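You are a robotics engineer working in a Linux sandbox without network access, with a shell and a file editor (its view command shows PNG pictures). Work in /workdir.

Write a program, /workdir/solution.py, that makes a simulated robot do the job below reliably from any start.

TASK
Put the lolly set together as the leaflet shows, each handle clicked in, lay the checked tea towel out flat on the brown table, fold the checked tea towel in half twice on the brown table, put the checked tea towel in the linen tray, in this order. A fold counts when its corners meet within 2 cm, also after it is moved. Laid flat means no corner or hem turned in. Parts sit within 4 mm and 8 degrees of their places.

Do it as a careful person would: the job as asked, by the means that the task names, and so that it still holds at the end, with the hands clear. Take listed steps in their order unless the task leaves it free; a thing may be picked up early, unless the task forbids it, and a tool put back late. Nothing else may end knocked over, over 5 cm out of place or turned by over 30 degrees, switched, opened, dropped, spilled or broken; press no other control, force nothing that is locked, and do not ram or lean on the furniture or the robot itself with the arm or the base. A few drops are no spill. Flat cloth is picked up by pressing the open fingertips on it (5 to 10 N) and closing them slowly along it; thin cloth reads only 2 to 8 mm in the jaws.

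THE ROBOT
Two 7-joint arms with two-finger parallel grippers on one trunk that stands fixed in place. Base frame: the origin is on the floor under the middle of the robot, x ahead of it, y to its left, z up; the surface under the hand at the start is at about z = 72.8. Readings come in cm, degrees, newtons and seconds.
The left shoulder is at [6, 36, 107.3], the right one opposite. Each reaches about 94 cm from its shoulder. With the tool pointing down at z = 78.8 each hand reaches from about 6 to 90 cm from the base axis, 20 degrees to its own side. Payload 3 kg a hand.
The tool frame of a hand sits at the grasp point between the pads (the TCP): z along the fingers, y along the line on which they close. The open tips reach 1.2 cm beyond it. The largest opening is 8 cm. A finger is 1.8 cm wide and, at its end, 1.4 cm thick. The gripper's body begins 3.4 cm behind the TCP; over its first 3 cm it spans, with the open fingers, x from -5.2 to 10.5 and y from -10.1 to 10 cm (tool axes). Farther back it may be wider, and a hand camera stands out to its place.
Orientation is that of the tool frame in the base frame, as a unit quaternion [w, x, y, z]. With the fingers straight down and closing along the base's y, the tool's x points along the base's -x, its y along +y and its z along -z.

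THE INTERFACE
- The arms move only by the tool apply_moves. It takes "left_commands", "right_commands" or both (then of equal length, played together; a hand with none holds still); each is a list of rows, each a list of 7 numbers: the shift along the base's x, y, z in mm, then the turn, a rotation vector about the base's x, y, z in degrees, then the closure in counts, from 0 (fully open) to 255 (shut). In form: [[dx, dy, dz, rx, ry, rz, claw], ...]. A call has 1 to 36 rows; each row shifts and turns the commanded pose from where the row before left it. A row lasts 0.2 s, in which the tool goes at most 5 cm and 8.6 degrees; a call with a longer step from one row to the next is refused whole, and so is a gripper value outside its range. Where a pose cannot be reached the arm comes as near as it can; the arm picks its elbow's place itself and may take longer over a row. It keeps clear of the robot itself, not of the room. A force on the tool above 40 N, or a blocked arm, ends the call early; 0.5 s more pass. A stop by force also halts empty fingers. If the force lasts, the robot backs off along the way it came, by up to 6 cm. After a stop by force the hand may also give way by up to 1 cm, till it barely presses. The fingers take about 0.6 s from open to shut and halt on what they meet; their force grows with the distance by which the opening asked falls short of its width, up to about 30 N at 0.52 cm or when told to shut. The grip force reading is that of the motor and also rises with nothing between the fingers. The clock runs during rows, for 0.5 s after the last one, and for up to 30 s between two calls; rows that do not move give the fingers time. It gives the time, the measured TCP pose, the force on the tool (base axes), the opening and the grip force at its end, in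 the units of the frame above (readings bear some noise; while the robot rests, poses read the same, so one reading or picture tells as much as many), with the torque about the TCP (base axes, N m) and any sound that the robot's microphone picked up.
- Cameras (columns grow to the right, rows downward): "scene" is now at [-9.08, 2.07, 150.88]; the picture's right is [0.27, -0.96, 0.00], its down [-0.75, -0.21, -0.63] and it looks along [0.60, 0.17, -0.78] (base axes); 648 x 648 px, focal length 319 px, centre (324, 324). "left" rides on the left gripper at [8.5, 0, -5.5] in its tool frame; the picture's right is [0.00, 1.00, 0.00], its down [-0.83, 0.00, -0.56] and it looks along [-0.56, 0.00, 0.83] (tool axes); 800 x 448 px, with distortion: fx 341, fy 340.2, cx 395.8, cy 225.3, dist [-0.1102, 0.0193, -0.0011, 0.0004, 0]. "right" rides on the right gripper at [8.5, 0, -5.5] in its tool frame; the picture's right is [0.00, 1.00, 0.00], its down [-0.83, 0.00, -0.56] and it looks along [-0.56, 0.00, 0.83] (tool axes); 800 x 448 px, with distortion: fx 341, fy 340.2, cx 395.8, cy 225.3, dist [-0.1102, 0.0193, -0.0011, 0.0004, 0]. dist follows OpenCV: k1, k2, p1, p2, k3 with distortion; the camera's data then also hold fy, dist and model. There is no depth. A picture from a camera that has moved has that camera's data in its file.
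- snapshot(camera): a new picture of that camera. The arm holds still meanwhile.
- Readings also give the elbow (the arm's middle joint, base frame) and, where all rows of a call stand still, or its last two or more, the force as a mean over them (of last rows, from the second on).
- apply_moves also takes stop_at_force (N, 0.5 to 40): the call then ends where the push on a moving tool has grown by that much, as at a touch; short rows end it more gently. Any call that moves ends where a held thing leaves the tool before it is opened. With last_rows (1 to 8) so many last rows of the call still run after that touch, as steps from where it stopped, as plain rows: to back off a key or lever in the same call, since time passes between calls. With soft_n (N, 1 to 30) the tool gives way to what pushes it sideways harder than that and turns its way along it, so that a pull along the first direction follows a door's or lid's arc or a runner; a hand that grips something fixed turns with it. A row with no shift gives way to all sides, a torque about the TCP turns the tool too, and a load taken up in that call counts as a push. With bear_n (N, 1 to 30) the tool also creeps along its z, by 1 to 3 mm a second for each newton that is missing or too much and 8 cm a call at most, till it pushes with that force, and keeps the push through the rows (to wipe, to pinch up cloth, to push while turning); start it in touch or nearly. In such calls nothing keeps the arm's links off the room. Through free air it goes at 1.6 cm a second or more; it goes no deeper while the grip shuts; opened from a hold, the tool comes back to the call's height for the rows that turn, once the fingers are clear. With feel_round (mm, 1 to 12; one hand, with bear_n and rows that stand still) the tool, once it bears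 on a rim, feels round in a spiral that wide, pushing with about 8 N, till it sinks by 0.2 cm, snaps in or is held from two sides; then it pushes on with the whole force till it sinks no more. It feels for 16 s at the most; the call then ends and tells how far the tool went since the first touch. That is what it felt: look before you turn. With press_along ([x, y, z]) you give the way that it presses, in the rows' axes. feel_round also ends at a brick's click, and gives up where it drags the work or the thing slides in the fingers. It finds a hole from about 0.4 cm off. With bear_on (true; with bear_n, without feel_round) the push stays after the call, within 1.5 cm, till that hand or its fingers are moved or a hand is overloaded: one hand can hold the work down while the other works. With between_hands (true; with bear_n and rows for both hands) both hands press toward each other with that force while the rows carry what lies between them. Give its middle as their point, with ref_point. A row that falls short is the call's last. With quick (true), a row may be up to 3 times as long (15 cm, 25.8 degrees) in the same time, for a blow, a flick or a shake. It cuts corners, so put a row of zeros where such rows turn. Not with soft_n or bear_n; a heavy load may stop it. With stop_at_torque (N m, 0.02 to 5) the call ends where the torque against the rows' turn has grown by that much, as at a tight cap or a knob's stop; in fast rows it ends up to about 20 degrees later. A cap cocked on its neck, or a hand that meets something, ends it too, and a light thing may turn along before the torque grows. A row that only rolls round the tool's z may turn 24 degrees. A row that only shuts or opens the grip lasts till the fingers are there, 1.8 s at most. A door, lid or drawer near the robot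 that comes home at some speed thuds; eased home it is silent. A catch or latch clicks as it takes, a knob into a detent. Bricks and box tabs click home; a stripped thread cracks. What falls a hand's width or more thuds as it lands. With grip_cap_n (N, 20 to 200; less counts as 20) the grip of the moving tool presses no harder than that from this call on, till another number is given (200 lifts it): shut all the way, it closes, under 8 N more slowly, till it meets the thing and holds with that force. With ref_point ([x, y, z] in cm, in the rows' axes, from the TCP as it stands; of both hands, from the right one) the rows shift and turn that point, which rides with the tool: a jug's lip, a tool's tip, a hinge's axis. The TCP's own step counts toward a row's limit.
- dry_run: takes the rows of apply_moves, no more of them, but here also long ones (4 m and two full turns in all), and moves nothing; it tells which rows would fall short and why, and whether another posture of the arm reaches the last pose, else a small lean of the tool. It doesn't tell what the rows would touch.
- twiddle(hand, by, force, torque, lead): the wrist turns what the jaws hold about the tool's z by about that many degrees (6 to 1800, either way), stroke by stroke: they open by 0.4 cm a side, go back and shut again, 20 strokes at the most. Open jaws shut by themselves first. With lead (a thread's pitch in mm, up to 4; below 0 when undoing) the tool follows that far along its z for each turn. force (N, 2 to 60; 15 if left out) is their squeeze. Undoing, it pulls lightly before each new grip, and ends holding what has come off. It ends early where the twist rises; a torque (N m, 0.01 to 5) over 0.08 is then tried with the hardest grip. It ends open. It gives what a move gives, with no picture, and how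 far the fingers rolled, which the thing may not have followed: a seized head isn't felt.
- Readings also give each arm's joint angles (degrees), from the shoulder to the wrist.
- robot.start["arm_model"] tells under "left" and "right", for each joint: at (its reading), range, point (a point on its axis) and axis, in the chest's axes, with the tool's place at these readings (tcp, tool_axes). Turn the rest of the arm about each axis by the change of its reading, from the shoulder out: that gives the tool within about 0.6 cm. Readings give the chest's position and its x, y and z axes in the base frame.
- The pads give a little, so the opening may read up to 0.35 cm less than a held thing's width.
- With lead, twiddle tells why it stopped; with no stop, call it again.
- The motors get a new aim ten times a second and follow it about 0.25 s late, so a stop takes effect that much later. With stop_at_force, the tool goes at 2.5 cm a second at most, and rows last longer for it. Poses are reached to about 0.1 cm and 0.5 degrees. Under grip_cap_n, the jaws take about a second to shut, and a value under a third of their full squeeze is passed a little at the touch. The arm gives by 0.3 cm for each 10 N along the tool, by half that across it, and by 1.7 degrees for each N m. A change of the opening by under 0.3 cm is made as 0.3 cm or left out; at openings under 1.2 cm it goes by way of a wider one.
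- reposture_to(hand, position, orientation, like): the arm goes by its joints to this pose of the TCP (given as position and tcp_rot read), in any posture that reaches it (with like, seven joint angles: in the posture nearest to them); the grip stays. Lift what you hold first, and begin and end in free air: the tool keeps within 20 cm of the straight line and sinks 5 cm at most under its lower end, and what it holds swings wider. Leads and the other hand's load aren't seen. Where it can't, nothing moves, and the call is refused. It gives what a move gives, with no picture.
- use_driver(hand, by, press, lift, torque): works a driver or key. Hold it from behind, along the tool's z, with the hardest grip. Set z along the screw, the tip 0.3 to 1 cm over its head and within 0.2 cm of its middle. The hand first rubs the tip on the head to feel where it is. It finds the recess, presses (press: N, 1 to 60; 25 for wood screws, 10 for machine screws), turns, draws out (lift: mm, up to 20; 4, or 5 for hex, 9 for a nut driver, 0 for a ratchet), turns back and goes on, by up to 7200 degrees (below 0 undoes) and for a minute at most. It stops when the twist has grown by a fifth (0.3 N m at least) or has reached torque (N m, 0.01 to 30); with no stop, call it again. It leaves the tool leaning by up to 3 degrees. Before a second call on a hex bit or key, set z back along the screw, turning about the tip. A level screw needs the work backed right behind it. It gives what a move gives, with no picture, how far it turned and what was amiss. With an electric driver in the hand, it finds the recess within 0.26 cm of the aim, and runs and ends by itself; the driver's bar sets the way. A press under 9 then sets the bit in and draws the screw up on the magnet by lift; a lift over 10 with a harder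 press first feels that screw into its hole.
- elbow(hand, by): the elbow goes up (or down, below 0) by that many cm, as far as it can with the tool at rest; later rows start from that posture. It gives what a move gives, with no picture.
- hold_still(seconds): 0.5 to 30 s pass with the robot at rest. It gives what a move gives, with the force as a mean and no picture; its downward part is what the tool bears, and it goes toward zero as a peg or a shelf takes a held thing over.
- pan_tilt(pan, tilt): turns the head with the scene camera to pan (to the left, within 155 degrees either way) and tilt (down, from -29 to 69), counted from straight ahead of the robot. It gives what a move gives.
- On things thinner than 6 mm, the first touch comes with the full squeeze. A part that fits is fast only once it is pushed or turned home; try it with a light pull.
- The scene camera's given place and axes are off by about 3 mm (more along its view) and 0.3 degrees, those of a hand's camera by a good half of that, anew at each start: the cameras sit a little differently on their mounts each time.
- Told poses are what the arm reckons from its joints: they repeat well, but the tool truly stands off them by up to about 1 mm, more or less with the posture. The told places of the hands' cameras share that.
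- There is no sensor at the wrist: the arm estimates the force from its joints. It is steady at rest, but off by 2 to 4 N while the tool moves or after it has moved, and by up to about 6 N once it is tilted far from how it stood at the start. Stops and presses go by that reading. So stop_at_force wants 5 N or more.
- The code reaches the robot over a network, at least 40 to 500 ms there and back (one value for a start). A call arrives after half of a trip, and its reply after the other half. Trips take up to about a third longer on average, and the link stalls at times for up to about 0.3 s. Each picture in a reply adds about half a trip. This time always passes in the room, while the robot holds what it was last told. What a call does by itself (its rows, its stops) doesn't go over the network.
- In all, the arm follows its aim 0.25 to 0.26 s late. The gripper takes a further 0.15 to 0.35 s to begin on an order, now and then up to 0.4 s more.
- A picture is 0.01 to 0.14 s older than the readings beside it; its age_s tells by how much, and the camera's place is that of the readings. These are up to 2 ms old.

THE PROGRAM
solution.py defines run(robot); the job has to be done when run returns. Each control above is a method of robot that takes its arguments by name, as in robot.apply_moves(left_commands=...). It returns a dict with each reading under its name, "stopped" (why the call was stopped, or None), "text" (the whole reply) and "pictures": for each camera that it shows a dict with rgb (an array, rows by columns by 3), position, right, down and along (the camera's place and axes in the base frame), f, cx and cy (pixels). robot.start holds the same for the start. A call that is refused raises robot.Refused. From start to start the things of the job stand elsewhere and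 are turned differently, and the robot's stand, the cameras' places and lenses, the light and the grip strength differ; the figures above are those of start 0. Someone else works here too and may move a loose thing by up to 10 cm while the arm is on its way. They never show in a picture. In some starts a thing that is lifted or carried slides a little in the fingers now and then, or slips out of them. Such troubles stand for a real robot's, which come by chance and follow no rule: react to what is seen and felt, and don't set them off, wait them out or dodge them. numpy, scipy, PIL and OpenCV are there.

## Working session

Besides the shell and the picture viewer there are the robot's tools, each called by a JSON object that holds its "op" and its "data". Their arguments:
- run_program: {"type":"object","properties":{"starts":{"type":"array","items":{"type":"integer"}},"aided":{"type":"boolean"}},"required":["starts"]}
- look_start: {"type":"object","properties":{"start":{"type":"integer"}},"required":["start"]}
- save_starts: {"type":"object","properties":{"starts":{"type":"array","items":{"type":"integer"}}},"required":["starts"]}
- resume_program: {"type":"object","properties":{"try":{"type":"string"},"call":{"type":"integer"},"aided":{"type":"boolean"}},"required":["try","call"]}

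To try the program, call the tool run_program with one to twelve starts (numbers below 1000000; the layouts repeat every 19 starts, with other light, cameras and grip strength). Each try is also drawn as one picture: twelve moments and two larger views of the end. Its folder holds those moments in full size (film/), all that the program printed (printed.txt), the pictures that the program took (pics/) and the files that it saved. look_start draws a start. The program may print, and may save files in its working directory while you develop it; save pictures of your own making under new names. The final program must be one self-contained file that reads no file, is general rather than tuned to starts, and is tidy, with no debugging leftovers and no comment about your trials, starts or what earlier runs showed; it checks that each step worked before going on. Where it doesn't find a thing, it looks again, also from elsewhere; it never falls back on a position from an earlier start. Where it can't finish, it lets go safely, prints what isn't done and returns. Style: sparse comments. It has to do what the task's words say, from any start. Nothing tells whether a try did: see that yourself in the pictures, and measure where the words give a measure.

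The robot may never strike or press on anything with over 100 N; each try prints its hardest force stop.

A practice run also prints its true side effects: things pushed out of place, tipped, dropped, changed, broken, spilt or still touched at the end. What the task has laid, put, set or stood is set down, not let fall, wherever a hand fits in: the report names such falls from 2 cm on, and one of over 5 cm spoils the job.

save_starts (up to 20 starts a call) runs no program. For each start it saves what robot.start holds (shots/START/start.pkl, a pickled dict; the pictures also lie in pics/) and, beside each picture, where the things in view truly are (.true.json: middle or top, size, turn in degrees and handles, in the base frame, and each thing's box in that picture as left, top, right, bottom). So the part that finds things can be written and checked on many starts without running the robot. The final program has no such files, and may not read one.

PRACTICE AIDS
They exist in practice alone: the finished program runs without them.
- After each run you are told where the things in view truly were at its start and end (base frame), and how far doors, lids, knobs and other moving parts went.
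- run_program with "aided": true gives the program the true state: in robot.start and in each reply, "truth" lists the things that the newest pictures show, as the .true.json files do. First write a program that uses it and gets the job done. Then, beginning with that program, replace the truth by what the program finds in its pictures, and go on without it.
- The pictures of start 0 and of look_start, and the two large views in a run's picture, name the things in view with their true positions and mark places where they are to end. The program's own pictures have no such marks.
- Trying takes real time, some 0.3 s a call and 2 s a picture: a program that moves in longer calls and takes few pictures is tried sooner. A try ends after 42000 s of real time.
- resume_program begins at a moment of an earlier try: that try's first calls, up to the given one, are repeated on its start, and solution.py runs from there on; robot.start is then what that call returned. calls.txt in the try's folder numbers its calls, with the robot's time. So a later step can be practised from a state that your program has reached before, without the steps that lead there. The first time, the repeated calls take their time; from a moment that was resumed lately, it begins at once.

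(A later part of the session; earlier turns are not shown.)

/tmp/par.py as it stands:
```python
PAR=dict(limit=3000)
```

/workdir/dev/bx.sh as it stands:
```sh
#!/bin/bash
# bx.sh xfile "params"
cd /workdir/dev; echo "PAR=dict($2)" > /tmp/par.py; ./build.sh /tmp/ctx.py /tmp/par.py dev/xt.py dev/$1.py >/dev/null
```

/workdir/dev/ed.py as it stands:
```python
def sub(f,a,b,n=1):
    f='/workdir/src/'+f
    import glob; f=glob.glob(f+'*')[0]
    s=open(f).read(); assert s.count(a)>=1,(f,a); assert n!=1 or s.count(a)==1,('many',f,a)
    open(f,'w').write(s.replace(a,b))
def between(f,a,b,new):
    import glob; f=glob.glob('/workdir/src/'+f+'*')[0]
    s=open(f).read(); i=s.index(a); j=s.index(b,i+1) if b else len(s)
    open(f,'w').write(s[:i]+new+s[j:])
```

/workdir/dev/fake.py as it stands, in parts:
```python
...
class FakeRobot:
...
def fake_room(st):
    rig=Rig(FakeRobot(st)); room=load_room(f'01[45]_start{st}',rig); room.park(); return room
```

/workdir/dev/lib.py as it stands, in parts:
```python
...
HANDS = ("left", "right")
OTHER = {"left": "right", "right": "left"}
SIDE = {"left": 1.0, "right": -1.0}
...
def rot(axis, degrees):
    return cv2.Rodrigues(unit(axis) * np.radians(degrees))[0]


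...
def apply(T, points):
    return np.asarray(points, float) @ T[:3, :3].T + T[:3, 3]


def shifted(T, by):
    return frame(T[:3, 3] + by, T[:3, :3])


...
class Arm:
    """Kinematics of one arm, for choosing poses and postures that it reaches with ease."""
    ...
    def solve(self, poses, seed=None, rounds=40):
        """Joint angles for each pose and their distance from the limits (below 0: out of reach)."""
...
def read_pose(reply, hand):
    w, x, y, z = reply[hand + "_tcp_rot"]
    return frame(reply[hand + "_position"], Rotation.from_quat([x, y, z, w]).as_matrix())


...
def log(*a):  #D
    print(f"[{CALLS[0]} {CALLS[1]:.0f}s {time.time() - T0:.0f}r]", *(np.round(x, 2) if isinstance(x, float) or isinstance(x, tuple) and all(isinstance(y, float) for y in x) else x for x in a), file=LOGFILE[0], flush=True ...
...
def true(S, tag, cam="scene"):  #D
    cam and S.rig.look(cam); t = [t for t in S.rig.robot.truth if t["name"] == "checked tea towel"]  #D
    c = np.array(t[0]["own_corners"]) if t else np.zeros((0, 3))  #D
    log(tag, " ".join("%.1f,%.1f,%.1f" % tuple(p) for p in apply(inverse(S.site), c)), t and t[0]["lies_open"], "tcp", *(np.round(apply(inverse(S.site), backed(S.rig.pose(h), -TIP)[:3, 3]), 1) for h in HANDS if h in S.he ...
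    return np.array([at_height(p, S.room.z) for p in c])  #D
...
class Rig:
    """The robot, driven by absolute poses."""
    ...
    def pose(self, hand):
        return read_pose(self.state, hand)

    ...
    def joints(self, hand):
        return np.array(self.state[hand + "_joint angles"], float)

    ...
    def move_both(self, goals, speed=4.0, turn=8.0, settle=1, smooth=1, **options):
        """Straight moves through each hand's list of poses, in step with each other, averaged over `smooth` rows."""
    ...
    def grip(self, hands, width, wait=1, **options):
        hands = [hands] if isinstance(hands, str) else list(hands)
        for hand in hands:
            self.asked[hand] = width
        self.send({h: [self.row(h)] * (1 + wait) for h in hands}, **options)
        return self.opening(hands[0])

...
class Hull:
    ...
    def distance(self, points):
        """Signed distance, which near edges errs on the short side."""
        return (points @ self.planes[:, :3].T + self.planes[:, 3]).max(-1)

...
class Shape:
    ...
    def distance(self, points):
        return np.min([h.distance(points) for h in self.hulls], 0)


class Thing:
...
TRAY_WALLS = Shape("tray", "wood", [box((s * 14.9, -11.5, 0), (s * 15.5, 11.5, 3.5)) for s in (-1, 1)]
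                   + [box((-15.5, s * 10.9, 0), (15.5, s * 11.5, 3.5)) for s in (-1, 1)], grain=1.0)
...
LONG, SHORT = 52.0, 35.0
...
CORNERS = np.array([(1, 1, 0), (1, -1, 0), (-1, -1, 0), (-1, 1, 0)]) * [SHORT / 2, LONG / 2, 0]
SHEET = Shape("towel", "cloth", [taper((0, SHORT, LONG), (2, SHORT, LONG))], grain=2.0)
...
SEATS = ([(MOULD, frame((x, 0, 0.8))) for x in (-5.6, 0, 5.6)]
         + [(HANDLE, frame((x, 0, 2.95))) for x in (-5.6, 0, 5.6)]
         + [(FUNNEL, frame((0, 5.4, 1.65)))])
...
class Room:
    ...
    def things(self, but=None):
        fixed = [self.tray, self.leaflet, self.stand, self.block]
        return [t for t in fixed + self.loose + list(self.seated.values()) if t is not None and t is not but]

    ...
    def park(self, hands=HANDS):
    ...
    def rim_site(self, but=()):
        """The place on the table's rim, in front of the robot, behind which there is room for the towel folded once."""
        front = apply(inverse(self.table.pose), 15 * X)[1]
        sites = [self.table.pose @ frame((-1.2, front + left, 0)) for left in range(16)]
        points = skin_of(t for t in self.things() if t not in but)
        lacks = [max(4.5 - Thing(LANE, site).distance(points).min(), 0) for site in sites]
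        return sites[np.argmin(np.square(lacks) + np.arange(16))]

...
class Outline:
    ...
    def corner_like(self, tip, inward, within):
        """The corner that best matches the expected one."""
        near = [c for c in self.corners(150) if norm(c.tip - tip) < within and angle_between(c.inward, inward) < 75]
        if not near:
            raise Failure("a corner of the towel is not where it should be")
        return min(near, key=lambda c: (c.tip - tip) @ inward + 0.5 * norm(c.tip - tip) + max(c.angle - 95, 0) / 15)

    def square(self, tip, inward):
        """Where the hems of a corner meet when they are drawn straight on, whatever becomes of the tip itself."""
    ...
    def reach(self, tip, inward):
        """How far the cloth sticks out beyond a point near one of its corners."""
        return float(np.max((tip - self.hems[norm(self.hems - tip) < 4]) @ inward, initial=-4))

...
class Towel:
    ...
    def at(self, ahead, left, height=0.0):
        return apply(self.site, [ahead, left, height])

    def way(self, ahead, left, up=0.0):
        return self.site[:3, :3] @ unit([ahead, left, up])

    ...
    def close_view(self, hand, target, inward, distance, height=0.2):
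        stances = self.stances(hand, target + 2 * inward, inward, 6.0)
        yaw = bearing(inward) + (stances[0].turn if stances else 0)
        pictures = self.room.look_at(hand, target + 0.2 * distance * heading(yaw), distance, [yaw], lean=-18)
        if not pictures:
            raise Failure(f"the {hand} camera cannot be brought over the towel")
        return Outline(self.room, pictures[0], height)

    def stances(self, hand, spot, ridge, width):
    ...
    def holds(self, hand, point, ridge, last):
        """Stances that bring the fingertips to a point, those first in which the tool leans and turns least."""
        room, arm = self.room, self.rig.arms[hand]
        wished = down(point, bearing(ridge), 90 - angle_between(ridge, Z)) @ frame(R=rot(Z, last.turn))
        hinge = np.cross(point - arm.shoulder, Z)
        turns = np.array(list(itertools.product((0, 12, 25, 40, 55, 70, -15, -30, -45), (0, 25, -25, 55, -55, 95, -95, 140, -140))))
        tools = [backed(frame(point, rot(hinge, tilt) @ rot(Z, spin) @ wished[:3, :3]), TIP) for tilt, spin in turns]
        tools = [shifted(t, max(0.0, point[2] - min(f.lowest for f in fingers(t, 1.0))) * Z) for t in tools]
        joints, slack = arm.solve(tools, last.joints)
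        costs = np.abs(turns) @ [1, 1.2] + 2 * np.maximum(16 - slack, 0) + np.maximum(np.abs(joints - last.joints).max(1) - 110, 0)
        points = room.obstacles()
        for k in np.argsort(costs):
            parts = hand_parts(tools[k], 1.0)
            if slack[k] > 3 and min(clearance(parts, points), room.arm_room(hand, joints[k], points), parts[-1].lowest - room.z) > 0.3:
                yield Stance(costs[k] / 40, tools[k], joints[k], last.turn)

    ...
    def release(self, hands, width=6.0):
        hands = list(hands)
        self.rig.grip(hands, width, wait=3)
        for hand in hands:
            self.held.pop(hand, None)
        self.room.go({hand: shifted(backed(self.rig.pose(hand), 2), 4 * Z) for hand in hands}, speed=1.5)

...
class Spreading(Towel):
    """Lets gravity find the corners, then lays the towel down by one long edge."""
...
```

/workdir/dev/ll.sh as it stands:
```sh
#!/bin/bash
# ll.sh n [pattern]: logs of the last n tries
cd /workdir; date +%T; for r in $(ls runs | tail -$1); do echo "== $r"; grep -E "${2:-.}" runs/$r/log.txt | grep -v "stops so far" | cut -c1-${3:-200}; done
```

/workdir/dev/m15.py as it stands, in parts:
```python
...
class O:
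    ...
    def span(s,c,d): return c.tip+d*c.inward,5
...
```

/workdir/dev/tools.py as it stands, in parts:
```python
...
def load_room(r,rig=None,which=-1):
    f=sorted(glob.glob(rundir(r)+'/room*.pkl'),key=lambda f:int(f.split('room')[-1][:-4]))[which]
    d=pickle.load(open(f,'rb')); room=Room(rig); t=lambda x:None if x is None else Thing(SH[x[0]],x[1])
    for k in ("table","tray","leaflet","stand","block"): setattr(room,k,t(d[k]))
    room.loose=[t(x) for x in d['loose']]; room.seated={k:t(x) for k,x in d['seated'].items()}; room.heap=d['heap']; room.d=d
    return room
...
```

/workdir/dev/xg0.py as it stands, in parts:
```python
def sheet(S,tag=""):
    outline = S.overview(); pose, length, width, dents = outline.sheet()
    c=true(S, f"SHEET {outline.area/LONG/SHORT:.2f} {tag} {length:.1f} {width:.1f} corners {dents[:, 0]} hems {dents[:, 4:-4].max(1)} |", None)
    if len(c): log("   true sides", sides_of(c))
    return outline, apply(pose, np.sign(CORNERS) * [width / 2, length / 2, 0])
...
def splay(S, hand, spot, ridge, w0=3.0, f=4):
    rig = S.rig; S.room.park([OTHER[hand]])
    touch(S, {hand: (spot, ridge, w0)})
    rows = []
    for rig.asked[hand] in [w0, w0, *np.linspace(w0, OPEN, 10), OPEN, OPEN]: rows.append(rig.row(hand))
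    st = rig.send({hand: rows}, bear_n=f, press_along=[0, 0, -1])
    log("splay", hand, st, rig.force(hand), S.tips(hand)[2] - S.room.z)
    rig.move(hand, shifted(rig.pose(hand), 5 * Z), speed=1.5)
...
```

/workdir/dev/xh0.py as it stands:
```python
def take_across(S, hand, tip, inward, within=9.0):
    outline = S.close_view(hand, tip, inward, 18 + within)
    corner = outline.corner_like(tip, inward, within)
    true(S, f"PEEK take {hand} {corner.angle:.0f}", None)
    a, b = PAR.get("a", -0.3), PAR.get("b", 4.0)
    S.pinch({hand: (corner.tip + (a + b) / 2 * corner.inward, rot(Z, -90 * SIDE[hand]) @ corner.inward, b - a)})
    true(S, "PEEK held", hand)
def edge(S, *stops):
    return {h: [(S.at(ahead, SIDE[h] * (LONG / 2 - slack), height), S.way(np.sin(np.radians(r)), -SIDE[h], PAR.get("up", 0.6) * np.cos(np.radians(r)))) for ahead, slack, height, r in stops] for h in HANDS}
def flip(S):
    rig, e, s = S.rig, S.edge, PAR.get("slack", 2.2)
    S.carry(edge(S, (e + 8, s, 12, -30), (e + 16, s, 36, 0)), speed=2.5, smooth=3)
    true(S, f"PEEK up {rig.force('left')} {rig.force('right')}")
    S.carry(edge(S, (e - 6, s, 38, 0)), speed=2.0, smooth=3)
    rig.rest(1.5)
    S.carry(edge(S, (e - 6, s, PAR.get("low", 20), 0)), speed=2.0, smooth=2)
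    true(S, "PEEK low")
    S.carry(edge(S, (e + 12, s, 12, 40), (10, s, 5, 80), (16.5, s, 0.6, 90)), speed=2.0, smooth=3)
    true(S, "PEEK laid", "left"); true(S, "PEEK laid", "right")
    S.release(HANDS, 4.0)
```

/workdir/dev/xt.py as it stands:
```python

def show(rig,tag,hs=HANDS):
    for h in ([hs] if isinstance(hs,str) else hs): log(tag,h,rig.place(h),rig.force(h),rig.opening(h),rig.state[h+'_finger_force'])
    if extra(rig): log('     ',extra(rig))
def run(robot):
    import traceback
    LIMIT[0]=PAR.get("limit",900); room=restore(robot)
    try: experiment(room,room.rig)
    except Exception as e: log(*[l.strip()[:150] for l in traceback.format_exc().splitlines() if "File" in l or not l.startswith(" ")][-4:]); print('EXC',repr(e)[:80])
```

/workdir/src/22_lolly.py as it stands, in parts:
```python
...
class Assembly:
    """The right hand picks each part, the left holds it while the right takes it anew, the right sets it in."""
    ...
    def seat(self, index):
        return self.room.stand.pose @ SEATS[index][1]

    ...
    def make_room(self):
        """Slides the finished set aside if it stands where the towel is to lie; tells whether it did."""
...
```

```bash
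cd /workdir/dev; ./ll.sh 1 . 190; cat > pk.sh <<'E'
#!/bin/bash
# pk.sh cols size [sel] [box] [pattern]
cd /workdir/dev; python3 v4.py ${1:-5} ${2:-320} "${5:-PEEK|SHEET}" $(ls ../runs | tail -1):$3:${4:-160,60,480,360}
E
chmod +x pk.sh; ./pk.sh
```

```text
14:50:59
== 089_start13
[5 953s 4r] SHEET 0.94  51.6 35.4 corners [1.38 0.95 0.78 3.34] hems [1.33 0.96 3.15 2.11] | -16.8,-24.3,-0.0 17.1,-21.4,1.0 12.6,29.1,0.6 -17.8,23.0,1.2 0.94 tcp
[5 953s 4r]    true sides [34.01 50.76 31.03 47.28]
[7 956s 7r] PEEK take left 83 -16.8,-24.3,-0.0 17.1,-21.4,1.0 12.6,29.1,0.6 -17.8,23.0,1.2 0.94 tcp
[13 972s 34r] pinch left w [4.3] touch [0.08] lean [(0, 0)] [0.26]
[14 972s 35r] PEEK held -17.2,-24.2,-0.0 16.7,-19.9,1.0 11.5,30.0,0.6 -19.0,24.6,0.7 0.95 tcp [-16.9  23.7   0.7]
[16 976s 44r] PEEK take right 96 -17.2,-24.2,-0.0 16.7,-19.8,1.0 11.5,30.1,0.6 -18.9,24.6,0.6 0.95 tcp [-16.8  23.7   0.7]
[22 992s 82r] pinch right w [4.3] touch [0.15] lean [(0, 0)] [0.21]
[23 992s 82r] PEEK held -16.2,-22.4,0.6 15.3,-20.8,1.0 11.2,29.3,0.6 -18.9,24.5,0.6 0.94 tcp [-16.8  23.7   0.7] [-16.1 -22.4   0.8]
[25 997s 97r] PEEK up [ 0.4 -3.7 -0.1] [-4.3  2.5 -0.5] -3.5,-23.7,36.4 -1.8,-20.6,4.6 -7.4,26.7,7.2 -5.6,23.4,35.5 0.09 tcp [-3.6 23.8 36.4] [ -3.5 -23.8  36.4]
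[29 1006s 123r] PEEK low -25.5,-23.6,20.5 -23.7,-20.7,-11.4 -27.4,27.7,-8.7 -27.8,23.5,20.3 0.08 tcp [-25.6  23.9  20.9] [-25.5 -23.8  20.5]
[29 1006s 123r] File "solution.py", line 2726, in flip File "solution.py", line 2051, in carry File "solution.py", line 2047, in track <run_path>.Failure: the arms cannot take the towel wher
```

View /workdir/dev/a.png

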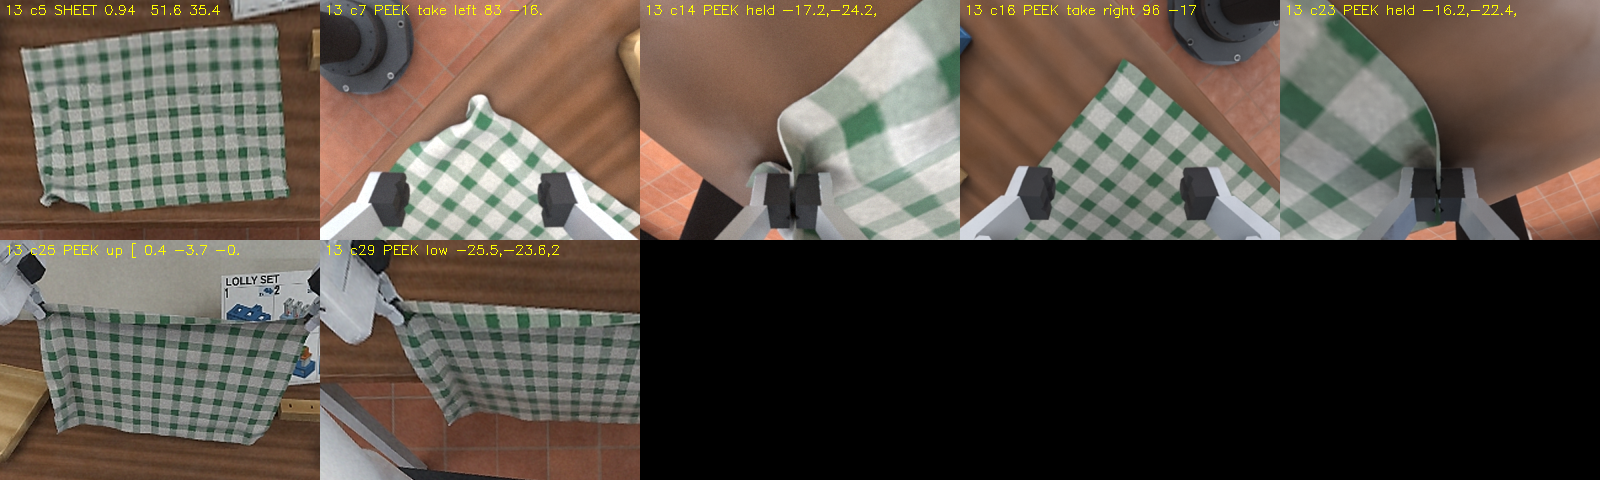

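```bash
cd /workdir/dev; cat fake.py; cat par.sh; sed -n 1,25p m15.py
```

```text
from tools import *
import lib
class FakeRobot:
    class Refused(Exception): pass
    def __init__(s,st):
        s.start=pickle.load(open(f'/workdir/shots/{st}/start.pkl','rb')); s.arms={h:Arm(s.start,h) for h in HANDS}
        s.q={h:np.array(s.start[h+'_joint angles']) for h in HANDS}; s.T={h:read_pose(s.start,h) for h in HANDS}; s.w={h:8 for h in HANDS}; s.t=0; s.floor={h:0 for h in HANDS}; s.rep=0
    def snapshot(s,camera): return s.start
    def reply(s):
        r=dict(stopped=None,text='',clock=s.t); lib.CALLS[1]=s.t
        for h in HANDS:
            x,y,z,w=Rotation.from_matrix(s.T[h][:3,:3]).as_quat()
            r.update({h+'_position':s.T[h][:3,3],h+'_tcp_rot':[w,x,y,z],h+'_gripper_width':max(s.w[h],s.floor[h]),h+'_wrist_force':[0,0,0],h+'_finger_force':20,h+'_joint angles':s.q[h]})
        return r
    def apply_moves(s,**k):
        for h in HANDS:
            for r in k.get(h+'_commands',[]):
                n=len(k[h+'_commands'])
                s.T[h]=frame(s.T[h][:3,3]+np.array(r[:3])/10,cv2.Rodrigues(np.radians(r[3:6]))[0]@s.T[h][:3,:3]); s.w[h]=8*(1-r[6]/255)
                q,sl=s.arms[h].solve(s.T[h],s.q[h],rounds=8); s.q[h]=q[0]
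        s.t+=.2*n+.8; return s.reply()
    def reposture_to(s,hand,position,orientation,like):
        s.q[hand]=np.array(like); s.t+=3; s.rep+=1; return s.reply()
    def hold_still(s,seconds): return s.reply()
def fake_room(st):
    rig=Rig(FakeRobot(st)); room=load_room(f'01[45]_start{st}',rig); room.park(); return room
#!/bin/bash
export OMP_NUM_THREADS=1; cd /workdir/dev
timeout 550 python3 $1 0 1 2 3 4 5 6 7 8 9 > /tmp/o1 2>&1 &
timeout 550 python3 $1 10 11 12 13 14 15 16 17 18 > /tmp/o2 2>&1; wait; cat /tmp/o1 /tmp/o2 | cut -c1-260
from fake import *
lib.LOGFILE[0]=open('/dev/null','w')
lib.tell=lib.true=lib.errs=lambda *a:None; lib.PAR={}
class O:
    def __init__(s,*a): pass
    def corner_like(s,tip,inward,w): return Corner(tip,inward,90)
    def span(s,c,d): return c.tip+d*c.inward,5
    def square(s,t,i): return t
    def reach(s,t,i): return 0
lib.Outline=O
def pr(s,h,g,*a): s.move(h,g); return False
Rig.probe=pr
lib.locate_tray=lambda room:room.park()
def take(s,hand,part,grasp,joints):
    s.room.travel({hand:backed(s.pick_pose(part,grasp),10)},{hand:joints}); s.rig.move(hand,s.pick_pose(part,grasp)); s.room.carried[hand]=part.shape,inverse(part.pose)@s.rig.pose(hand)
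Assembly.take=take
for st in map(int,sys.argv[1:]):
    t0=time.time()
    room=fake_room(st); room.loose=[]; rig=room.rig; rig.robot.floor={h:.2 for h in HANDS}; out=[]
    A=Assembly(room); room.seated={k:Thing(s,A.seat(k)) for k,(s,_) in enumerate(SEATS)}
    for _ in range(3):
        if not A.make_room(): break
        out.append('M'); room.park()
    room.tray=Thing(TRAY_WALLS,room.tray.pose); home=room.tray.pose; room.rim=room.rim_site()
    S=Folding(room); R=Rim(room); out.append(f'rim{room.rim[:2,3].round()} free {Thing(LANE,room.rim).distance(room.stand.skin).min():.0f},{Thing(LANE,room.rim).distance(room.block.skin).min():.0f},{Thing(SHEET,S.site).distance(room.stand.skin).min():.0f}')
```

```bash
cd /workdir/dev; sed -n 1,17p m15.py > fk2.py; cat >> fk2.py <<'E'
def ready(st,shift=(0,0,0)):
    room=fake_room(st); room.loose=[]; rig=room.rig; rig.robot.floor={h:.2 for h in HANDS}
    for t in [room.table]+room.things(): t.pose=shifted(t.pose,np.array(shift,float))
    A=Assembly(room); room.seated={k:Thing(s,A.seat(k)) for k,(s,_) in enumerate(SEATS)}
    for _ in range(3):
        if not A.make_room(): break
        room.park()
    room.tray=Thing(TRAY_WALLS,room.tray.pose); room.rim=room.rim_site(); room.heap=np.zeros((0,3))
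    return room
E
cat > m23.py <<'E'
from fk2 import *
for st in map(int,sys.argv[1:]):
    room=ready(st); S=Spreading(room); out=[]
    for hand,c in zip(HANDS+HANDS[::-1],CORNERS):
        inward=S.way(*-np.sign(c[:2])); tip=apply(S.site,c); o=[]
        for turn in (0,45,90,135):
            s=S.stances(hand,tip+3*inward,rot(Z,turn)@inward,6.0); o.append('%.1f'%s[0].cost if s else ' - ')
        out.append(' '.join(o))
    print(st,S.site[:2,3].round(),S.edge.round(),[round(room.rig.arms[h].span(apply(S.site,CORNERS[k]))) for k,h in enumerate(HANDS)],'leaf %.0f'%Thing(SHEET,S.site).distance(room.leaflet.skin).min(),' | '.join(out))
E
./par.sh m23.py; grep -n "def make_room" -A32 ../src/22_lolly.py
```

```text
Traceback (most recent call last):
  File "/workdir/dev/m23.py", line 1, in <module>
    from fk2 import *
  File "/workdir/dev/fk2.py", line 18
    def ready(st,shift=(0,0,0)):
    ^^^
IndentationError: expected an indented block after 'for' statement on line 17
Traceback (most recent call last):
  File "/workdir/dev/m23.py", line 1, in <module>
    from fk2 import *
  File "/workdir/dev/fk2.py", line 18
    def ready(st,shift=(0,0,0)):
    ^^^
IndentationError: expected an indented block after 'for' statement on line 17
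86:    def make_room(self):
87-        """Slides the finished set aside if it stands where the towel is to lie; tells whether it did."""
88-        room, rig, stand = self.room, self.rig, self.room.stand
89-        load = [stand, *room.seated.values()]
90-        sheet, lane = Thing(SHEET, room.towel_site(load)), Thing(LANE, room.rim_site(load))
91-        rim = stand.skin[np.abs(STAND.skin[:, 2] - 1) < 0.45]
92-        now = min(sheet.distance(rim).min(), lane.distance(rim).min() + 3)
93-        log("room", now)  #D
94-        if now > 9:
95-            return False
96-        others = [t for t in room.things() if t not in load]
97-        points, moves = skin_of(others), []
98-        for x, y, turn in itertools.product(range(-30, 21, 2), range(-40, 1, 2), (0, 12, -12, 24, -24)):
99-            pose = frame(stand.pose[:3, 3] + [x, y, 0], rot(Z, turn) @ stand.pose[:3, :3])
100-            there = apply(pose @ inverse(stand.pose), rim)
101-            free = min(sheet.distance(there).min(), lane.distance(there).min() + 3, 12)
102-            if free > now + 2 and room.rim_distance(there).min() > 2.5:
103-                cost = np.hypot(x, y) + abs(turn) / 5 - 4 * free
104-                moves += [(cost, blend(stand.pose, pose, 0.5), pose), (cost + 3, shifted(pose, [-0.2 * x, -0.8 * y, 0]), pose)]
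105-        plans = sorted((plan for g in SHIFTS[STAND] for plan in self.pick_plans("right", stand, [g])), key=lambda plan: plan[0])
106-        for _, bend, pose in sorted(moves, key=lambda move: move[0]):
107-            steps = [blend(a, b, share) @ inverse(stand.pose) for a, b in ((stand.pose, bend), (bend, pose))
108-                     for share in np.linspace(0.2, 1, 5)]
109-            if min(clearance(others, apply(step, rim)) for step in steps) < min(1.2, clearance(others, rim)):
110-                continue
111-            for plan in plans:
112-                tools = [step @ stand.pose @ plan[3].pose for step in steps]
113-                joints, slack = rig.arms["right"].solve(tools + [backed(tools[-1], 9)], plan[4])
114-                if slack.min() > 6 and all(min(clearance(hand_parts(t, OPEN), points), room.arm_room("right", q, points)) > 0.6
115-                                           for t, q in zip(tools, joints)):
116-                    self.take(*plan[1:])
117-                    hold = room.carried.pop("right")[1]
118-                    log("slide stand", stand.middle, pose[:3, 3], gap(pose, stand.pose))  #D
```

```bash
cd /workdir/dev; sed -i '17d' fk2.py; ./par.sh m23.py
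```

```text
0 [53. 20.] -19.0 [61, 77] leaf 1 0.1 0.0 0.0 0.0 |  -  0.3  -   -  | 0.0 0.0 0.0 0.2 | 0.9 0.9 1.0 1.1
1 [66.  0.] -24.0 [81, 75] leaf 5 0.3 0.4 0.3 0.3 | 0.3 0.2 0.2  -  | 0.0 0.0 0.0 0.2 | 0.0 0.0 0.2 0.2
2 [58.  1.] -22.0 [70, 71] leaf 10 0.0 0.0 0.0 0.0 | 0.7 0.2 0.2 0.2 | 0.1 0.1 0.1 0.3 | 0.2 0.2 0.3 0.4
3 [60. 11.] -23.0 [68, 78] leaf 5 0.0 0.0 0.0 0.0 | 0.0 0.2 0.2  -  | 0.0 0.0 0.0 0.2 | 0.4 0.3 0.5 0.5
4 [60. -2.] -24.0 [75, 69] leaf 2 0.0 0.0 0.0 0.5 |  -  0.3 3.4  -  | 0.2 0.2 0.2 0.4 | 0.0 0.0 0.2 0.2
5 [55.  0.] -24.0 [74, 60] leaf 8 0.1 0.0 0.0 0.0 | 0.0 0.2 0.2 0.2 | 0.6 0.6 0.6 0.8 | 0.0 0.0 0.1 0.2
6 [55. 23.] -24.0 [61, 82] leaf 7 0.1 0.0 0.0 0.0 | 0.4 0.5 0.5 1.2 | 0.0 0.0 0.0 0.2 | 0.9 0.9 1.0 1.3
7 [ 64. -13.] -23.0 [82, 73] leaf 5 0.5  -  0.7 0.5 | 0.1 0.2 1.1  -  | 0.1 0.1 0.1 0.3 | 0.0 0.0 0.2 0.2
8 [57. -2.] -22.0 [71, 67] leaf 3 0.0 0.0 0.0 1.0 | 0.6 0.2 1.5  -  | 0.4 0.4 0.4 0.6 | 0.1 0.9 0.3 0.3
9 [48. -5.] -21.0 [61, 59] leaf 4 0.0 0.0 0.0 0.0 | 0.0 0.2 0.2 1.3 | 0.9 1.2 1.0 1.1 | 0.6 0.7 0.8 0.8
10 [55. 31.] -21.0 [64, 86] leaf 11 0.2 0.0 0.0 0.0 |  -  0.8  -   -  | 0.0 0.0 0.0 0.2 | 0.8 0.6 0.7 0.9
11 [52. 12.] -19.0 [58, 74] leaf 0 0.0 0.0 0.0 0.0 |  -   -  2.0  -  | 0.0 0.0 0.0 0.2 | 1.0 1.0 1.3 1.5
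12 [ 66. -13.] -23.0 [85, 73] leaf 6 1.2  -   -  1.7 | 0.0 0.2 0.5  -  | 0.0 0.0 0.0 0.2 | 0.0 0.0 0.2 0.2
13 [60. 12.] -20.0 [69, 78] leaf 2 0.0 0.0 0.0 0.0 | 0.9 0.6 0.3  -  | 0.0 0.0 0.0 0.2 | 0.4 0.3 0.4 0.6
14 [ 62. -15.] -22.0 [83, 68] leaf 7 0.6  -   -   -  | 0.3 0.2 0.2 0.5 | 0.4 0.4 0.4 0.5 | 0.0 0.0 0.2 0.2
15 [67. -6.] -25.0 [83, 75] leaf 2 0.6  -  0.6 0.4 | 0.9 0.3  -   -  | 0.0 0.0 0.0 0.2 | 0.9 0.0 0.2 0.2
16 [66.  2.] -25.0 [81, 76] leaf 2 1.8 0.3  -   -  | 0.6 0.3  -   -  | 0.0 0.0 0.0 0.2 | 0.0 0.0 0.2 0.2
17 [59. 19.] -22.0 [66, 82] leaf 3 0.1 0.0 0.0 0.0 | 0.6 0.5  -   -  | 0.0 0.0 0.0 0.2 | 0.6 0.5 0.6 0.7
18 [ 62. -18.] -23.0 [83, 71] leaf 3 0.9  -  0.5  -  | 0.9 0.2 1.7  -  | 0.3 0.3 0.3 0.5 | 1.7  -  0.2 0.2
```

```bash
cd /workdir/dev; python3 - <<'E'
s=open('xh0.py').read()
s=s.replace("(10, s, 5, 80), (16.5, s, 0.6, 90)), speed=2.0, smooth=3)","(e + 24, s, 4, 80), (e + 29.5, s, 0.45, 90)), speed=2.0, smooth=3)")
s=s.replace("    S.release(HANDS, 4.0)\n","""    rig.grip(HANDS, 2.0, wait=2); S.held.clear()
    true(S, "PEEK open", "right")
    rig.move_both({h: shifted(rig.pose(h), 4.5 * S.way(1, SIDE[h])) for h in HANDS}, speed=0.6)
    true(S, "PEEK stroked", "right")
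    rig.move_both({h: shifted(rig.pose(h), 5 * Z) for h in HANDS}, speed=1.5)
""")
open('xh0.py','w').write(s)
E
sed -n '/^def experiment/,$p' xh.py > xh1.py; cat xg0.py xh0.py xh1.py > xh.py; ./bx.sh xh "limit=3000"
```

```text
(no output)
```

{"op": "resume_program", "data": {"try": "086_start13", "call": 421, "aided": true}}

```text
start 13: the program ran to its end; ended at 1004 s after 29 calls; force stops 0; side effects: du towel is still touched; picture: runs/090_start13/film.png
truly, at the start (base frame, cm): lolly stand middle [63.2, -24.7, 75.1], turned -84.0 degrees; filling funnel middle [46.2, -9.8, 75.7], turned -95.0 degrees; lolly mould middle [55.9, -9.8, 76.6], turned -90.0 degrees; lolly mould middle [51.9, -18.6, 76.6], turned -96.0 degrees; lolly mould middle [50.9, -37.4, 76.6], turned -78.0 degrees; lolly handle middle [54.1, 0.1, 74.6], turned 65.0 degrees; lolly handle middle [62.6, -42.0, 74.6], turned 114.0 degrees; lolly handle middle [68.7, -7.9, 74.6], turned 146.0 degrees; checked tea towel middle [65.1, 17.1, 75.1], its own corners [[56.9, 12.7, 73.1], [64.3, 4.2, 74.3], [75.3, 28.1, 73.1], [60.7, 28.8, 73.2]], 25% lying open; brown table top [74.2, 15.3, 73.0], turned -84.0 degrees; tray top [60.6, 60.0, 73.6], turned -95.0 degrees; drying block middle [75.0, -23.3, 74.5], turned -84.0 degrees; lolly set leaflet middle [95.6, -16.6, 86.2], turned -72.0 degrees
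truly, at the end (base frame, cm): lolly stand middle [62.9, -34.5, 75.1], turned -85.0 degrees; checked tea towel middle [34.5, 11.2, 79.8], its own corners [[36.9, -14.3, 93.6], [38.6, -11.0, 61.8], [30.6, 37.0, 64.6], [30.1, 33.0, 93.4]], 9% lying open; brown table top [74.2, 15.3, 73.0], turned -84.0 degrees; drying block middle [75.0, -23.3, 74.5], turned -84.0 degrees; linen tray middle [60.6, 60.0, 74.7], turned -95.0 degrees
EXC Failure('the arms cannot take the towel where it should go')
```

```bash
cd /workdir/dev; ./ll.sh 1 "SHEET|sides|pinch|up|File" 190; ./pk.sh
```

```text
14:54:54
== 090_start13
[5 953s 4r] SHEET 0.94  51.6 35.4 corners [1.38 0.95 0.78 3.34] hems [1.33 0.96 3.15 2.11] | -16.8,-24.3,-0.0 17.1,-21.4,1.0 12.6,29.1,0.6 -17.8,23.0,1.2 0.94 tcp
[5 953s 4r]    true sides [34.01 50.76 31.03 47.28]
[13 971s 31r] pinch left w [4.3] touch [0.07] lean [(0, 0)] [0.26]
[22 989s 74r] pinch right w [4.3] touch [0.15] lean [(0, 0)] [0.21]
[25 994s 92r] PEEK up [ 2.8 -3.4 -0.4] [-3.   1.8 -0.8] -3.5,-23.7,36.4 -1.6,-20.7,4.7 -6.5,27.7,7.4 -5.4,23.9,35.5 0.09 tcp [-3.5 23.8 36.4] [ -3.6 -23.8  36.5]
[29 1004s 119r] File "solution.py", line 2726, in flip File "solution.py", line 2051, in carry File "solution.py", line 2047, in track <run_path>.Failure: the arms cannot take the towel wher
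```

View /workdir/dev/a.png

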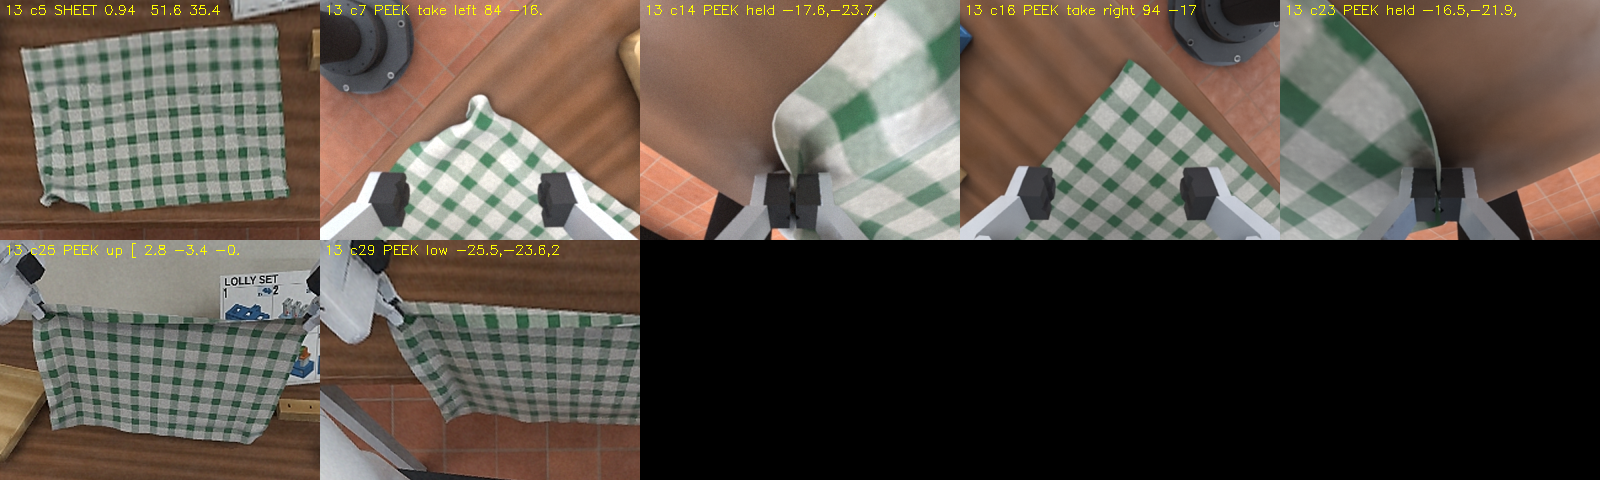

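```bash
cd /workdir/dev; cat >> fk2.py <<'E'
def real(run):
    d=load_room(run).d; r=FakeRobot(0); r.start.update(d['start']); r.arms={h:Arm(r.start,h) for h in HANDS}
    r.q={h:np.array(r.start[h+'_joint angles']) for h in HANDS}; r.T={h:read_pose(r.start,h) for h in HANDS}
    rig=Rig(r); rig.mounts=d['mounts']; room=load_room(run,rig); room.park(); r.floor={h:.2 for h in HANDS}
    room.tray=Thing(TRAY_WALLS,room.tray.pose); room.rim=room.rim_site(); room.heap=np.zeros((0,3)); return room
E
cat > m24.py <<'E'
from fk2 import *
PAR={}; true=lambda *a:None
exec(open('xh0.py').read())
room=real('086_start13'); S=Spreading(room)
for h,c in zip(HANDS,CORNERS[::-1]): take_across(S,h,apply(S.site,c),S.way(1,-SIDE[h]))
old=S.together
def tg(ch):
    ch={h:list(v) for h,v in ch.items()}; r=old(ch); print({h:[round(s.cost,1) for s in v] for h,v in ch.items()},r[0]); return r
S.together=tg
flip(S)
E
python3 m24.py 2>&1 | tail -22 | cut -c1-200
```

```text
{'left': [np.float64(0.0), np.float64(0.3), np.float64(0.4), np.float64(0.7), np.float64(0.8), np.float64(0.8), np.float64(0.8), np.float64(1.0), np.float64(1.1)], 'right': [np.float64(0.0), np.float6
{'left': [np.float64(0.0), np.float64(0.3), np.float64(0.4), np.float64(0.6), np.float64(0.8), np.float64(0.8), np.float64(0.8), np.float64(1.0), np.float64(1.0)], 'right': [np.float64(0.0), np.float6
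{'left': [np.float64(0.0), np.float64(0.4), np.float64(0.6), np.float64(0.8), np.float64(0.8), np.float64(1.0), np.float64(1.1), np.float64(1.1), np.float64(1.1)], 'right': [np.float64(0.0), np.float6
{'left': [np.float64(0.8), np.float64(0.9), np.float64(1.1), np.float64(1.2), np.float64(1.3), np.float64(1.5), np.float64(1.8), np.float64(1.9), np.float64(1.9)], 'right': [np.float64(0.3), np.float6
{'left': [np.float64(0.0), np.float64(0.3), np.float64(0.4), np.float64(0.6), np.float64(0.8), np.float64(0.8), np.float64(0.8), np.float64(1.0), np.float64(1.0)], 'right': [np.float64(0.0), np.float6
{'left': [np.float64(0.0), np.float64(0.3), np.float64(0.4), np.float64(0.6), np.float64(0.8), np.float64(0.8), np.float64(0.8), np.float64(1.0), np.float64(1.0)], 'right': [np.float64(0.0), np.float6
{'left': [np.float64(0.0), np.float64(0.3), np.float64(0.4), np.float64(0.6), np.float64(0.8), np.float64(0.8), np.float64(0.8), np.float64(1.0), np.float64(1.0)], 'right': [np.float64(0.0), np.float6
```

```bash
cd /workdir/dev; grep -n "def solve" -A48 ../src/00_core.py; python3 - <<'E'
s=open('xh0.py').read()
s=s.replace('''    true(S, "PEEK low")''','''    true(S, "PEEK low"); log("joints", rig.joints("left"), rig.joints("right"))''')
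open('xh0.py','w').write(s)
E
cat xg0.py xh0.py xh1.py > xh.py; ./bx.sh xh "limit=3000"; sed -i 's/^flip(S)/log=print; S.together=old; flip(S); print(room.rig.arms["left"].__dict__.keys(), [j["range"] for j in room.d["start"]["arm_model"]["left"]["joints"]])/' m24.py; python3 m24.py 2>&1 | tail -3
```

```text
237:    def solve(self, poses, seed=None, rounds=40):
238-        """Joint angles for each pose and their distance from the limits (below 0: out of reach)."""
239-        poses = np.asarray(poses).reshape(-1, 4, 4)
240-        if seed is None:
241-            q = np.tile(self.rest, (len(poses), 1))
242-            out = poses[:, :3, 3] - self.shoulder
243-            q[:, 0] = np.degrees(np.arctan2(out[:, 1], out[:, 0])) * np.sign(self.axes[0, 2])
244-            _, R, _, axes = self.forward(q)
245-            quat = Rotation.from_matrix(poses[:, :3, :3] @ R.transpose(0, 2, 1)).as_quat()
246-            roll = 2 * np.degrees(np.arctan2((quat[:, :3] * axes[:, 6]).sum(1), quat[:, 3]))
247-            middle = (self.low[6] + self.high[6]) / 2
248-            q[:, 6] = middle + wrap(roll - middle)
249-        else:
250-            q = np.broadcast_to(seed, (len(poses), 7)).astype(float)
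251-        for k in range(rounds + 1):
252-            p, R, points, axes = self.forward(q)
253-            turn = Rotation.from_matrix(poses[:, :3, :3] @ R.transpose(0, 2, 1)).as_rotvec()
254-            error = np.hstack([(poses[:, :3, 3] - p) / 40, turn])
255-            if k == rounds:
256-                break
257-            J = np.concatenate([np.cross(axes, p[:, None] - points) / 40, axes], 2).transpose(0, 2, 1)
258-            ease = (self.rest - q) * [0, 0, 0.3, 0, 0.03, 0, 0]
259-            ease += 0.5 * (np.maximum(self.low + 25 - q, 0) - np.maximum(q - self.high + 25, 0))
260-            ease = np.radians(ease)[..., None] * (k < rounds - 6)
261-            step = ease + J.transpose(0, 2, 1) @ np.linalg.solve(
262-                J @ J.transpose(0, 2, 1) + 0.002 * np.eye(6), error[..., None] - J @ ease)
263-            step = np.degrees(step[..., 0])
264-            q = np.clip(q + step / np.maximum(np.abs(step).max(1, keepdims=True) / 20, 1), self.low, self.high)
265-        slack = np.minimum(q - self.low, self.high - q)
266-        slack[:, 3] = np.minimum(slack[:, 3], q[:, 3] - 30)
267-        return q, np.where(norm(error) < 0.004, slack.min(1), -1.0 - 100 * norm(error))
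268-
269-
270-def read_pose(reply, hand):
271-    w, x, y, z = reply[hand + "_tcp_rot"]
272-    return frame(reply[hand + "_position"], Rotation.from_quat([x, y, z, w]).as_matrix())
273-
274-
    log=print; S.together=old; flip(S); print(room.rig.arms["left"].__dict__.keys(), [j["range"] for j in room.d["start"]["arm_model"]["left"]["joints"]])
                                                                                                          ~~~~~~~~~~~~~~~~~~~~~~~~~~~~~~~~~~~~^^^^^^^^^^
KeyError: 'joints'
```

{"op": "resume_program", "data": {"try": "086_start13", "call": 421, "aided": true}}

```text
start 13: the program ran to its end; ended at 1015 s after 29 calls; force stops 0; side effects: du towel is still touched; picture: runs/091_start13/film.png
truly, at the start (base frame, cm): lolly stand middle [63.2, -24.7, 75.1], turned -84.0 degrees; filling funnel middle [46.2, -9.8, 75.7], turned -95.0 degrees; lolly mould middle [55.9, -9.8, 76.6], turned -90.0 degrees; lolly mould middle [51.9, -18.6, 76.6], turned -96.0 degrees; lolly mould middle [50.9, -37.4, 76.6], turned -78.0 degrees; lolly handle middle [54.1, 0.1, 74.6], turned 65.0 degrees; lolly handle middle [62.6, -42.0, 74.6], turned 114.0 degrees; lolly handle middle [68.7, -7.9, 74.6], turned 146.0 degrees; checked tea towel middle [65.1, 17.1, 75.1], its own corners [[56.9, 12.7, 73.1], [64.3, 4.2, 74.3], [75.3, 28.1, 73.1], [60.7, 28.8, 73.2]], 25% lying open; brown table top [74.2, 15.3, 73.0], turned -84.0 degrees; tray top [60.6, 60.0, 73.6], turned -95.0 degrees; drying block middle [75.0, -23.3, 74.5], turned -84.0 degrees; lolly set leaflet middle [95.6, -16.6, 86.2], turned -72.0 degrees
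truly, at the end (base frame, cm): lolly stand middle [62.9, -34.5, 75.1], turned -85.0 degrees; checked tea towel middle [34.3, 11.3, 79.1], its own corners [[36.9, -14.5, 93.1], [38.3, -10.8, 60.7], [32.0, 38.1, 64.4], [30.8, 32.6, 93.5]], 8% lying open; brown table top [74.2, 15.3, 73.0], turned -84.0 degrees; drying block middle [75.0, -23.3, 74.5], turned -84.0 degrees; linen tray middle [60.6, 60.0, 74.7], turned -95.0 degrees
EXC Failure('the arms cannot take the towel where it should go')
```

```bash
cd /workdir/dev; ./ll.sh 1 "joints|File" 190
```

```text
15:00:11
== 091_start13
[29 1014s 138r] joints [-137.5   57.6  114.5  169.   -24.7   60.9  -65.8] [ -35.7  -39.9   61.2  159.9   77.4   66.9 -126. ]
[29 1014s 138r] File "solution.py", line 2726, in flip File "solution.py", line 2051, in carry File "solution.py", line 2047, in track <run_path>.Failure: the arms cannot take the towel wher
```

```bash
cd /workdir/dev; cat > e.py <<'E'
from ed import *
sub('32','''        joints, slack = arm.solve(tools, last.joints)
        costs''','''        joints, slack = arm.solve(tools, last.joints)
        if (slack > 3).mean() < 0.2:
            joints, slack = arm.solve(tools)
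        costs''')
E
python3 e.py; python3 - <<'E'
s=open('xh0.py').read()
s=s.replace("S.at(ahead, SIDE[h] * (LONG / 2 - slack), height)","S.at(ahead, SIDE[h] * (LONG / 2 - slack) + S.centre * max(0, 1 - abs(r) / 70), height)")
open('xh0.py','w').write(s)
E
cat xg0.py xh0.py xh1.py > xh.py; ./bx.sh xh "limit=3000"; python3 - <<'E'
from fk2 import *
room=real('086_start13'); a=room.rig.arms['left']; print(a.low,a.high,a.rest)
E
```

```text
[-164.  -99. -164.    6. -164.  -33. -209.] [164.  99. 164. 174. 164. 179. 119.] [  0.    -0.     0.   122.53   0.    60.12   0.  ]
```

{"op": "resume_program", "data": {"try": "086_start13", "call": 421, "aided": true}}

```text
start 13: the program ran to its end; ended at 996 s after 22 calls; force stops 0; side effects: du towel is still touched; picture: runs/092_start13/film.png
truly, at the start (base frame, cm): lolly stand middle [63.2, -24.7, 75.1], turned -84.0 degrees; filling funnel middle [46.2, -9.8, 75.7], turned -95.0 degrees; lolly mould middle [55.9, -9.8, 76.6], turned -90.0 degrees; lolly mould middle [51.9, -18.6, 76.6], turned -96.0 degrees; lolly mould middle [50.9, -37.4, 76.6], turned -78.0 degrees; lolly handle middle [54.1, 0.1, 74.6], turned 65.0 degrees; lolly handle middle [62.6, -42.0, 74.6], turned 114.0 degrees; lolly handle middle [68.7, -7.9, 74.6], turned 146.0 degrees; checked tea towel middle [65.1, 17.1, 75.1], its own corners [[56.9, 12.7, 73.1], [64.3, 4.2, 74.3], [75.3, 28.1, 73.1], [60.7, 28.8, 73.2]], 25% lying open; brown table top [74.2, 15.3, 73.0], turned -84.0 degrees; tray top [60.6, 60.0, 73.6], turned -95.0 degrees; drying block middle [75.0, -23.3, 74.5], turned -84.0 degrees; lolly set leaflet middle [95.6, -16.6, 86.2], turned -72.0 degrees
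truly, at the end (base frame, cm): lolly stand middle [62.9, -34.5, 75.1], turned -85.0 degrees; lolly mould middle [61.8, -40.3, 77.4], turned 95.0 degrees; lolly handle middle [61.8, -40.3, 80.3], turned -85.0 degrees; checked tea towel middle [56.5, 14.0, 73.2], its own corners [[44.8, -14.2, 73.1], [77.7, -7.0, 74.1], [67.9, 42.4, 73.7], [40.7, 33.9, 74.3]], 95% lying open; brown table top [74.2, 15.3, 73.0], turned -84.0 degrees; drying block middle [75.0, -23.3, 74.5], turned -84.0 degrees; linen tray middle [60.6, 60.0, 74.7], turned -95.0 degrees
EXC Failure('the towel is not in the right hand')
```

```bash
cd /workdir/dev; ./ll.sh 1 "SHEET|sides|pinch|up|File|joints" 190; ./pk.sh
```

```text
15:02:39
== 092_start13
[5 953s 4r] SHEET 0.94  51.6 35.4 corners [1.38 0.95 0.78 3.34] hems [1.33 0.96 3.15 2.11] | -16.8,-24.3,-0.0 17.1,-21.4,1.0 12.6,29.1,0.6 -17.8,23.0,1.2 0.94 tcp
[5 953s 4r]    true sides [34.01 50.76 31.03 47.28]
[13 975s 41r] pinch left w [4.3] touch [0.11] lean [(0, 0)] [0.39]
[22 996s 96r] pinch right w [4.3] touch [0.13] lean [(0, 0)] [0.0]
[22 996s 96r] File "solution.py", line 2716, in take_across File "solution.py", line 2017, in pinch File "solution.py", line 2024, in check_holds <run_path>.Failure: the towel is not in the 
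```

View /workdir/dev/a.png

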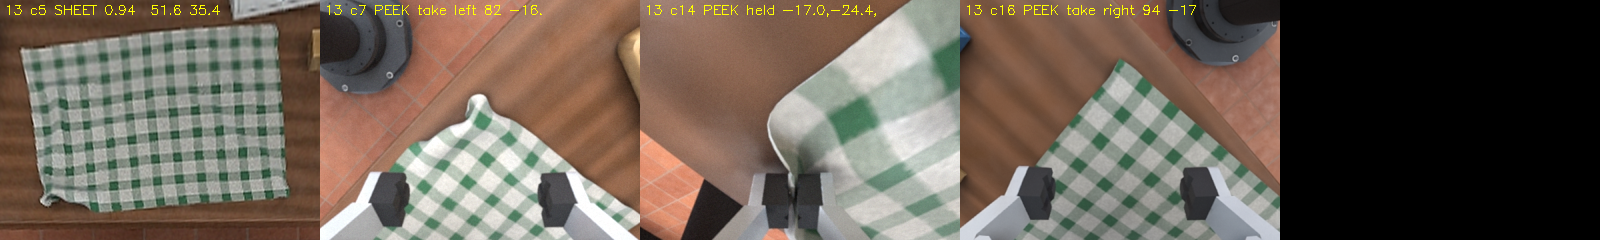

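```bash
cd /workdir/dev; cat > xh1.py <<'E'
def experiment(room,rig):
    S=Spreading(room); room.tray=Thing(TRAY_WALLS,room.tray.pose)
    outline, corners = sheet(S)
    for hand, corner in zip(HANDS, corners[::-1]): take_across(S, hand, corner, S.way(1, -SIDE[hand]))
    flip(S)
    outline, corners = sheet(S)
    for hand, tip in zip(HANDS, corners):
        inward = S.way(-1, -SIDE[hand]); room.park([OTHER[hand]])
        for k in range(2):
            o = S.close_view(hand, tip + 3 * inward, inward, 20); c = o.corner_like(tip, inward, 8); sq = o.square(c.tip, inward); lack = -o.reach(sq, inward)
            true(S, f"PEEK lack {lack:.1f}", None)
            if k == 0: splay(S, hand, sq + (lack + 1.3 + 1.25) * inward, np.cross(Z, inward), 2.5, 8)
    sheet(S)
E
cat xg0.py xh0.py xh1.py > xh.py; ./bx.sh xh "limit=3000,a=0.8,b=3.8"
```

```text
(no output)
```

{"op": "resume_program", "data": {"try": "086_start13", "call": 421, "aided": true}}

```text
start 13: the program ran to its end; ended at 990 s after 22 calls; force stops 0; side effects: du towel is still touched; picture: runs/093_start13/film.png
truly, at the start (base frame, cm): lolly stand middle [63.2, -24.7, 75.1], turned -84.0 degrees; filling funnel middle [46.2, -9.8, 75.7], turned -95.0 degrees; lolly mould middle [55.9, -9.8, 76.6], turned -90.0 degrees; lolly mould middle [51.9, -18.6, 76.6], turned -96.0 degrees; lolly mould middle [50.9, -37.4, 76.6], turned -78.0 degrees; lolly handle middle [54.1, 0.1, 74.6], turned 65.0 degrees; lolly handle middle [62.6, -42.0, 74.6], turned 114.0 degrees; lolly handle middle [68.7, -7.9, 74.6], turned 146.0 degrees; checked tea towel middle [65.1, 17.1, 75.1], its own corners [[56.9, 12.7, 73.1], [64.3, 4.2, 74.3], [75.3, 28.1, 73.1], [60.7, 28.8, 73.2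]], 25% lying open; brown table top [74.2, 15.3, 73.0], turned -84.0 degrees; tray top [60.6, 60.0, 73.6], turned -95.0 degrees; drying block middle [75.0, -23.3, 74.5], turned -84.0 degrees; lolly set leaflet middle [95.6, -16.6, 86.2], turned -72.0 degrees
truly, at the end (base frame, cm): lolly stand middle [62.9, -34.5, 75.1], turned -85.0 degrees; lolly mould middle [61.8, -40.3, 77.4], turned 95.0 degrees; lolly handle middle [61.8, -40.3, 80.3], turned -85.0 degrees; checked tea towel middle [56.8, 14.1, 73.2], its own corners [[45.2, -13.9, 73.1], [78.1, -6.7, 74.1], [68.2, 42.5, 73.7], [39.4, 32.9, 74.0]], 95% lying open; brown table top [74.2, 15.3, 73.0], turned -84.0 degrees; drying block middle [75.0, -23.3, 74.5], turned -84.0 degrees; linen tray middle [60.6, 60.0, 74.7], turned -95.0 degrees
EXC Failure('the towel is not in the right hand')
```

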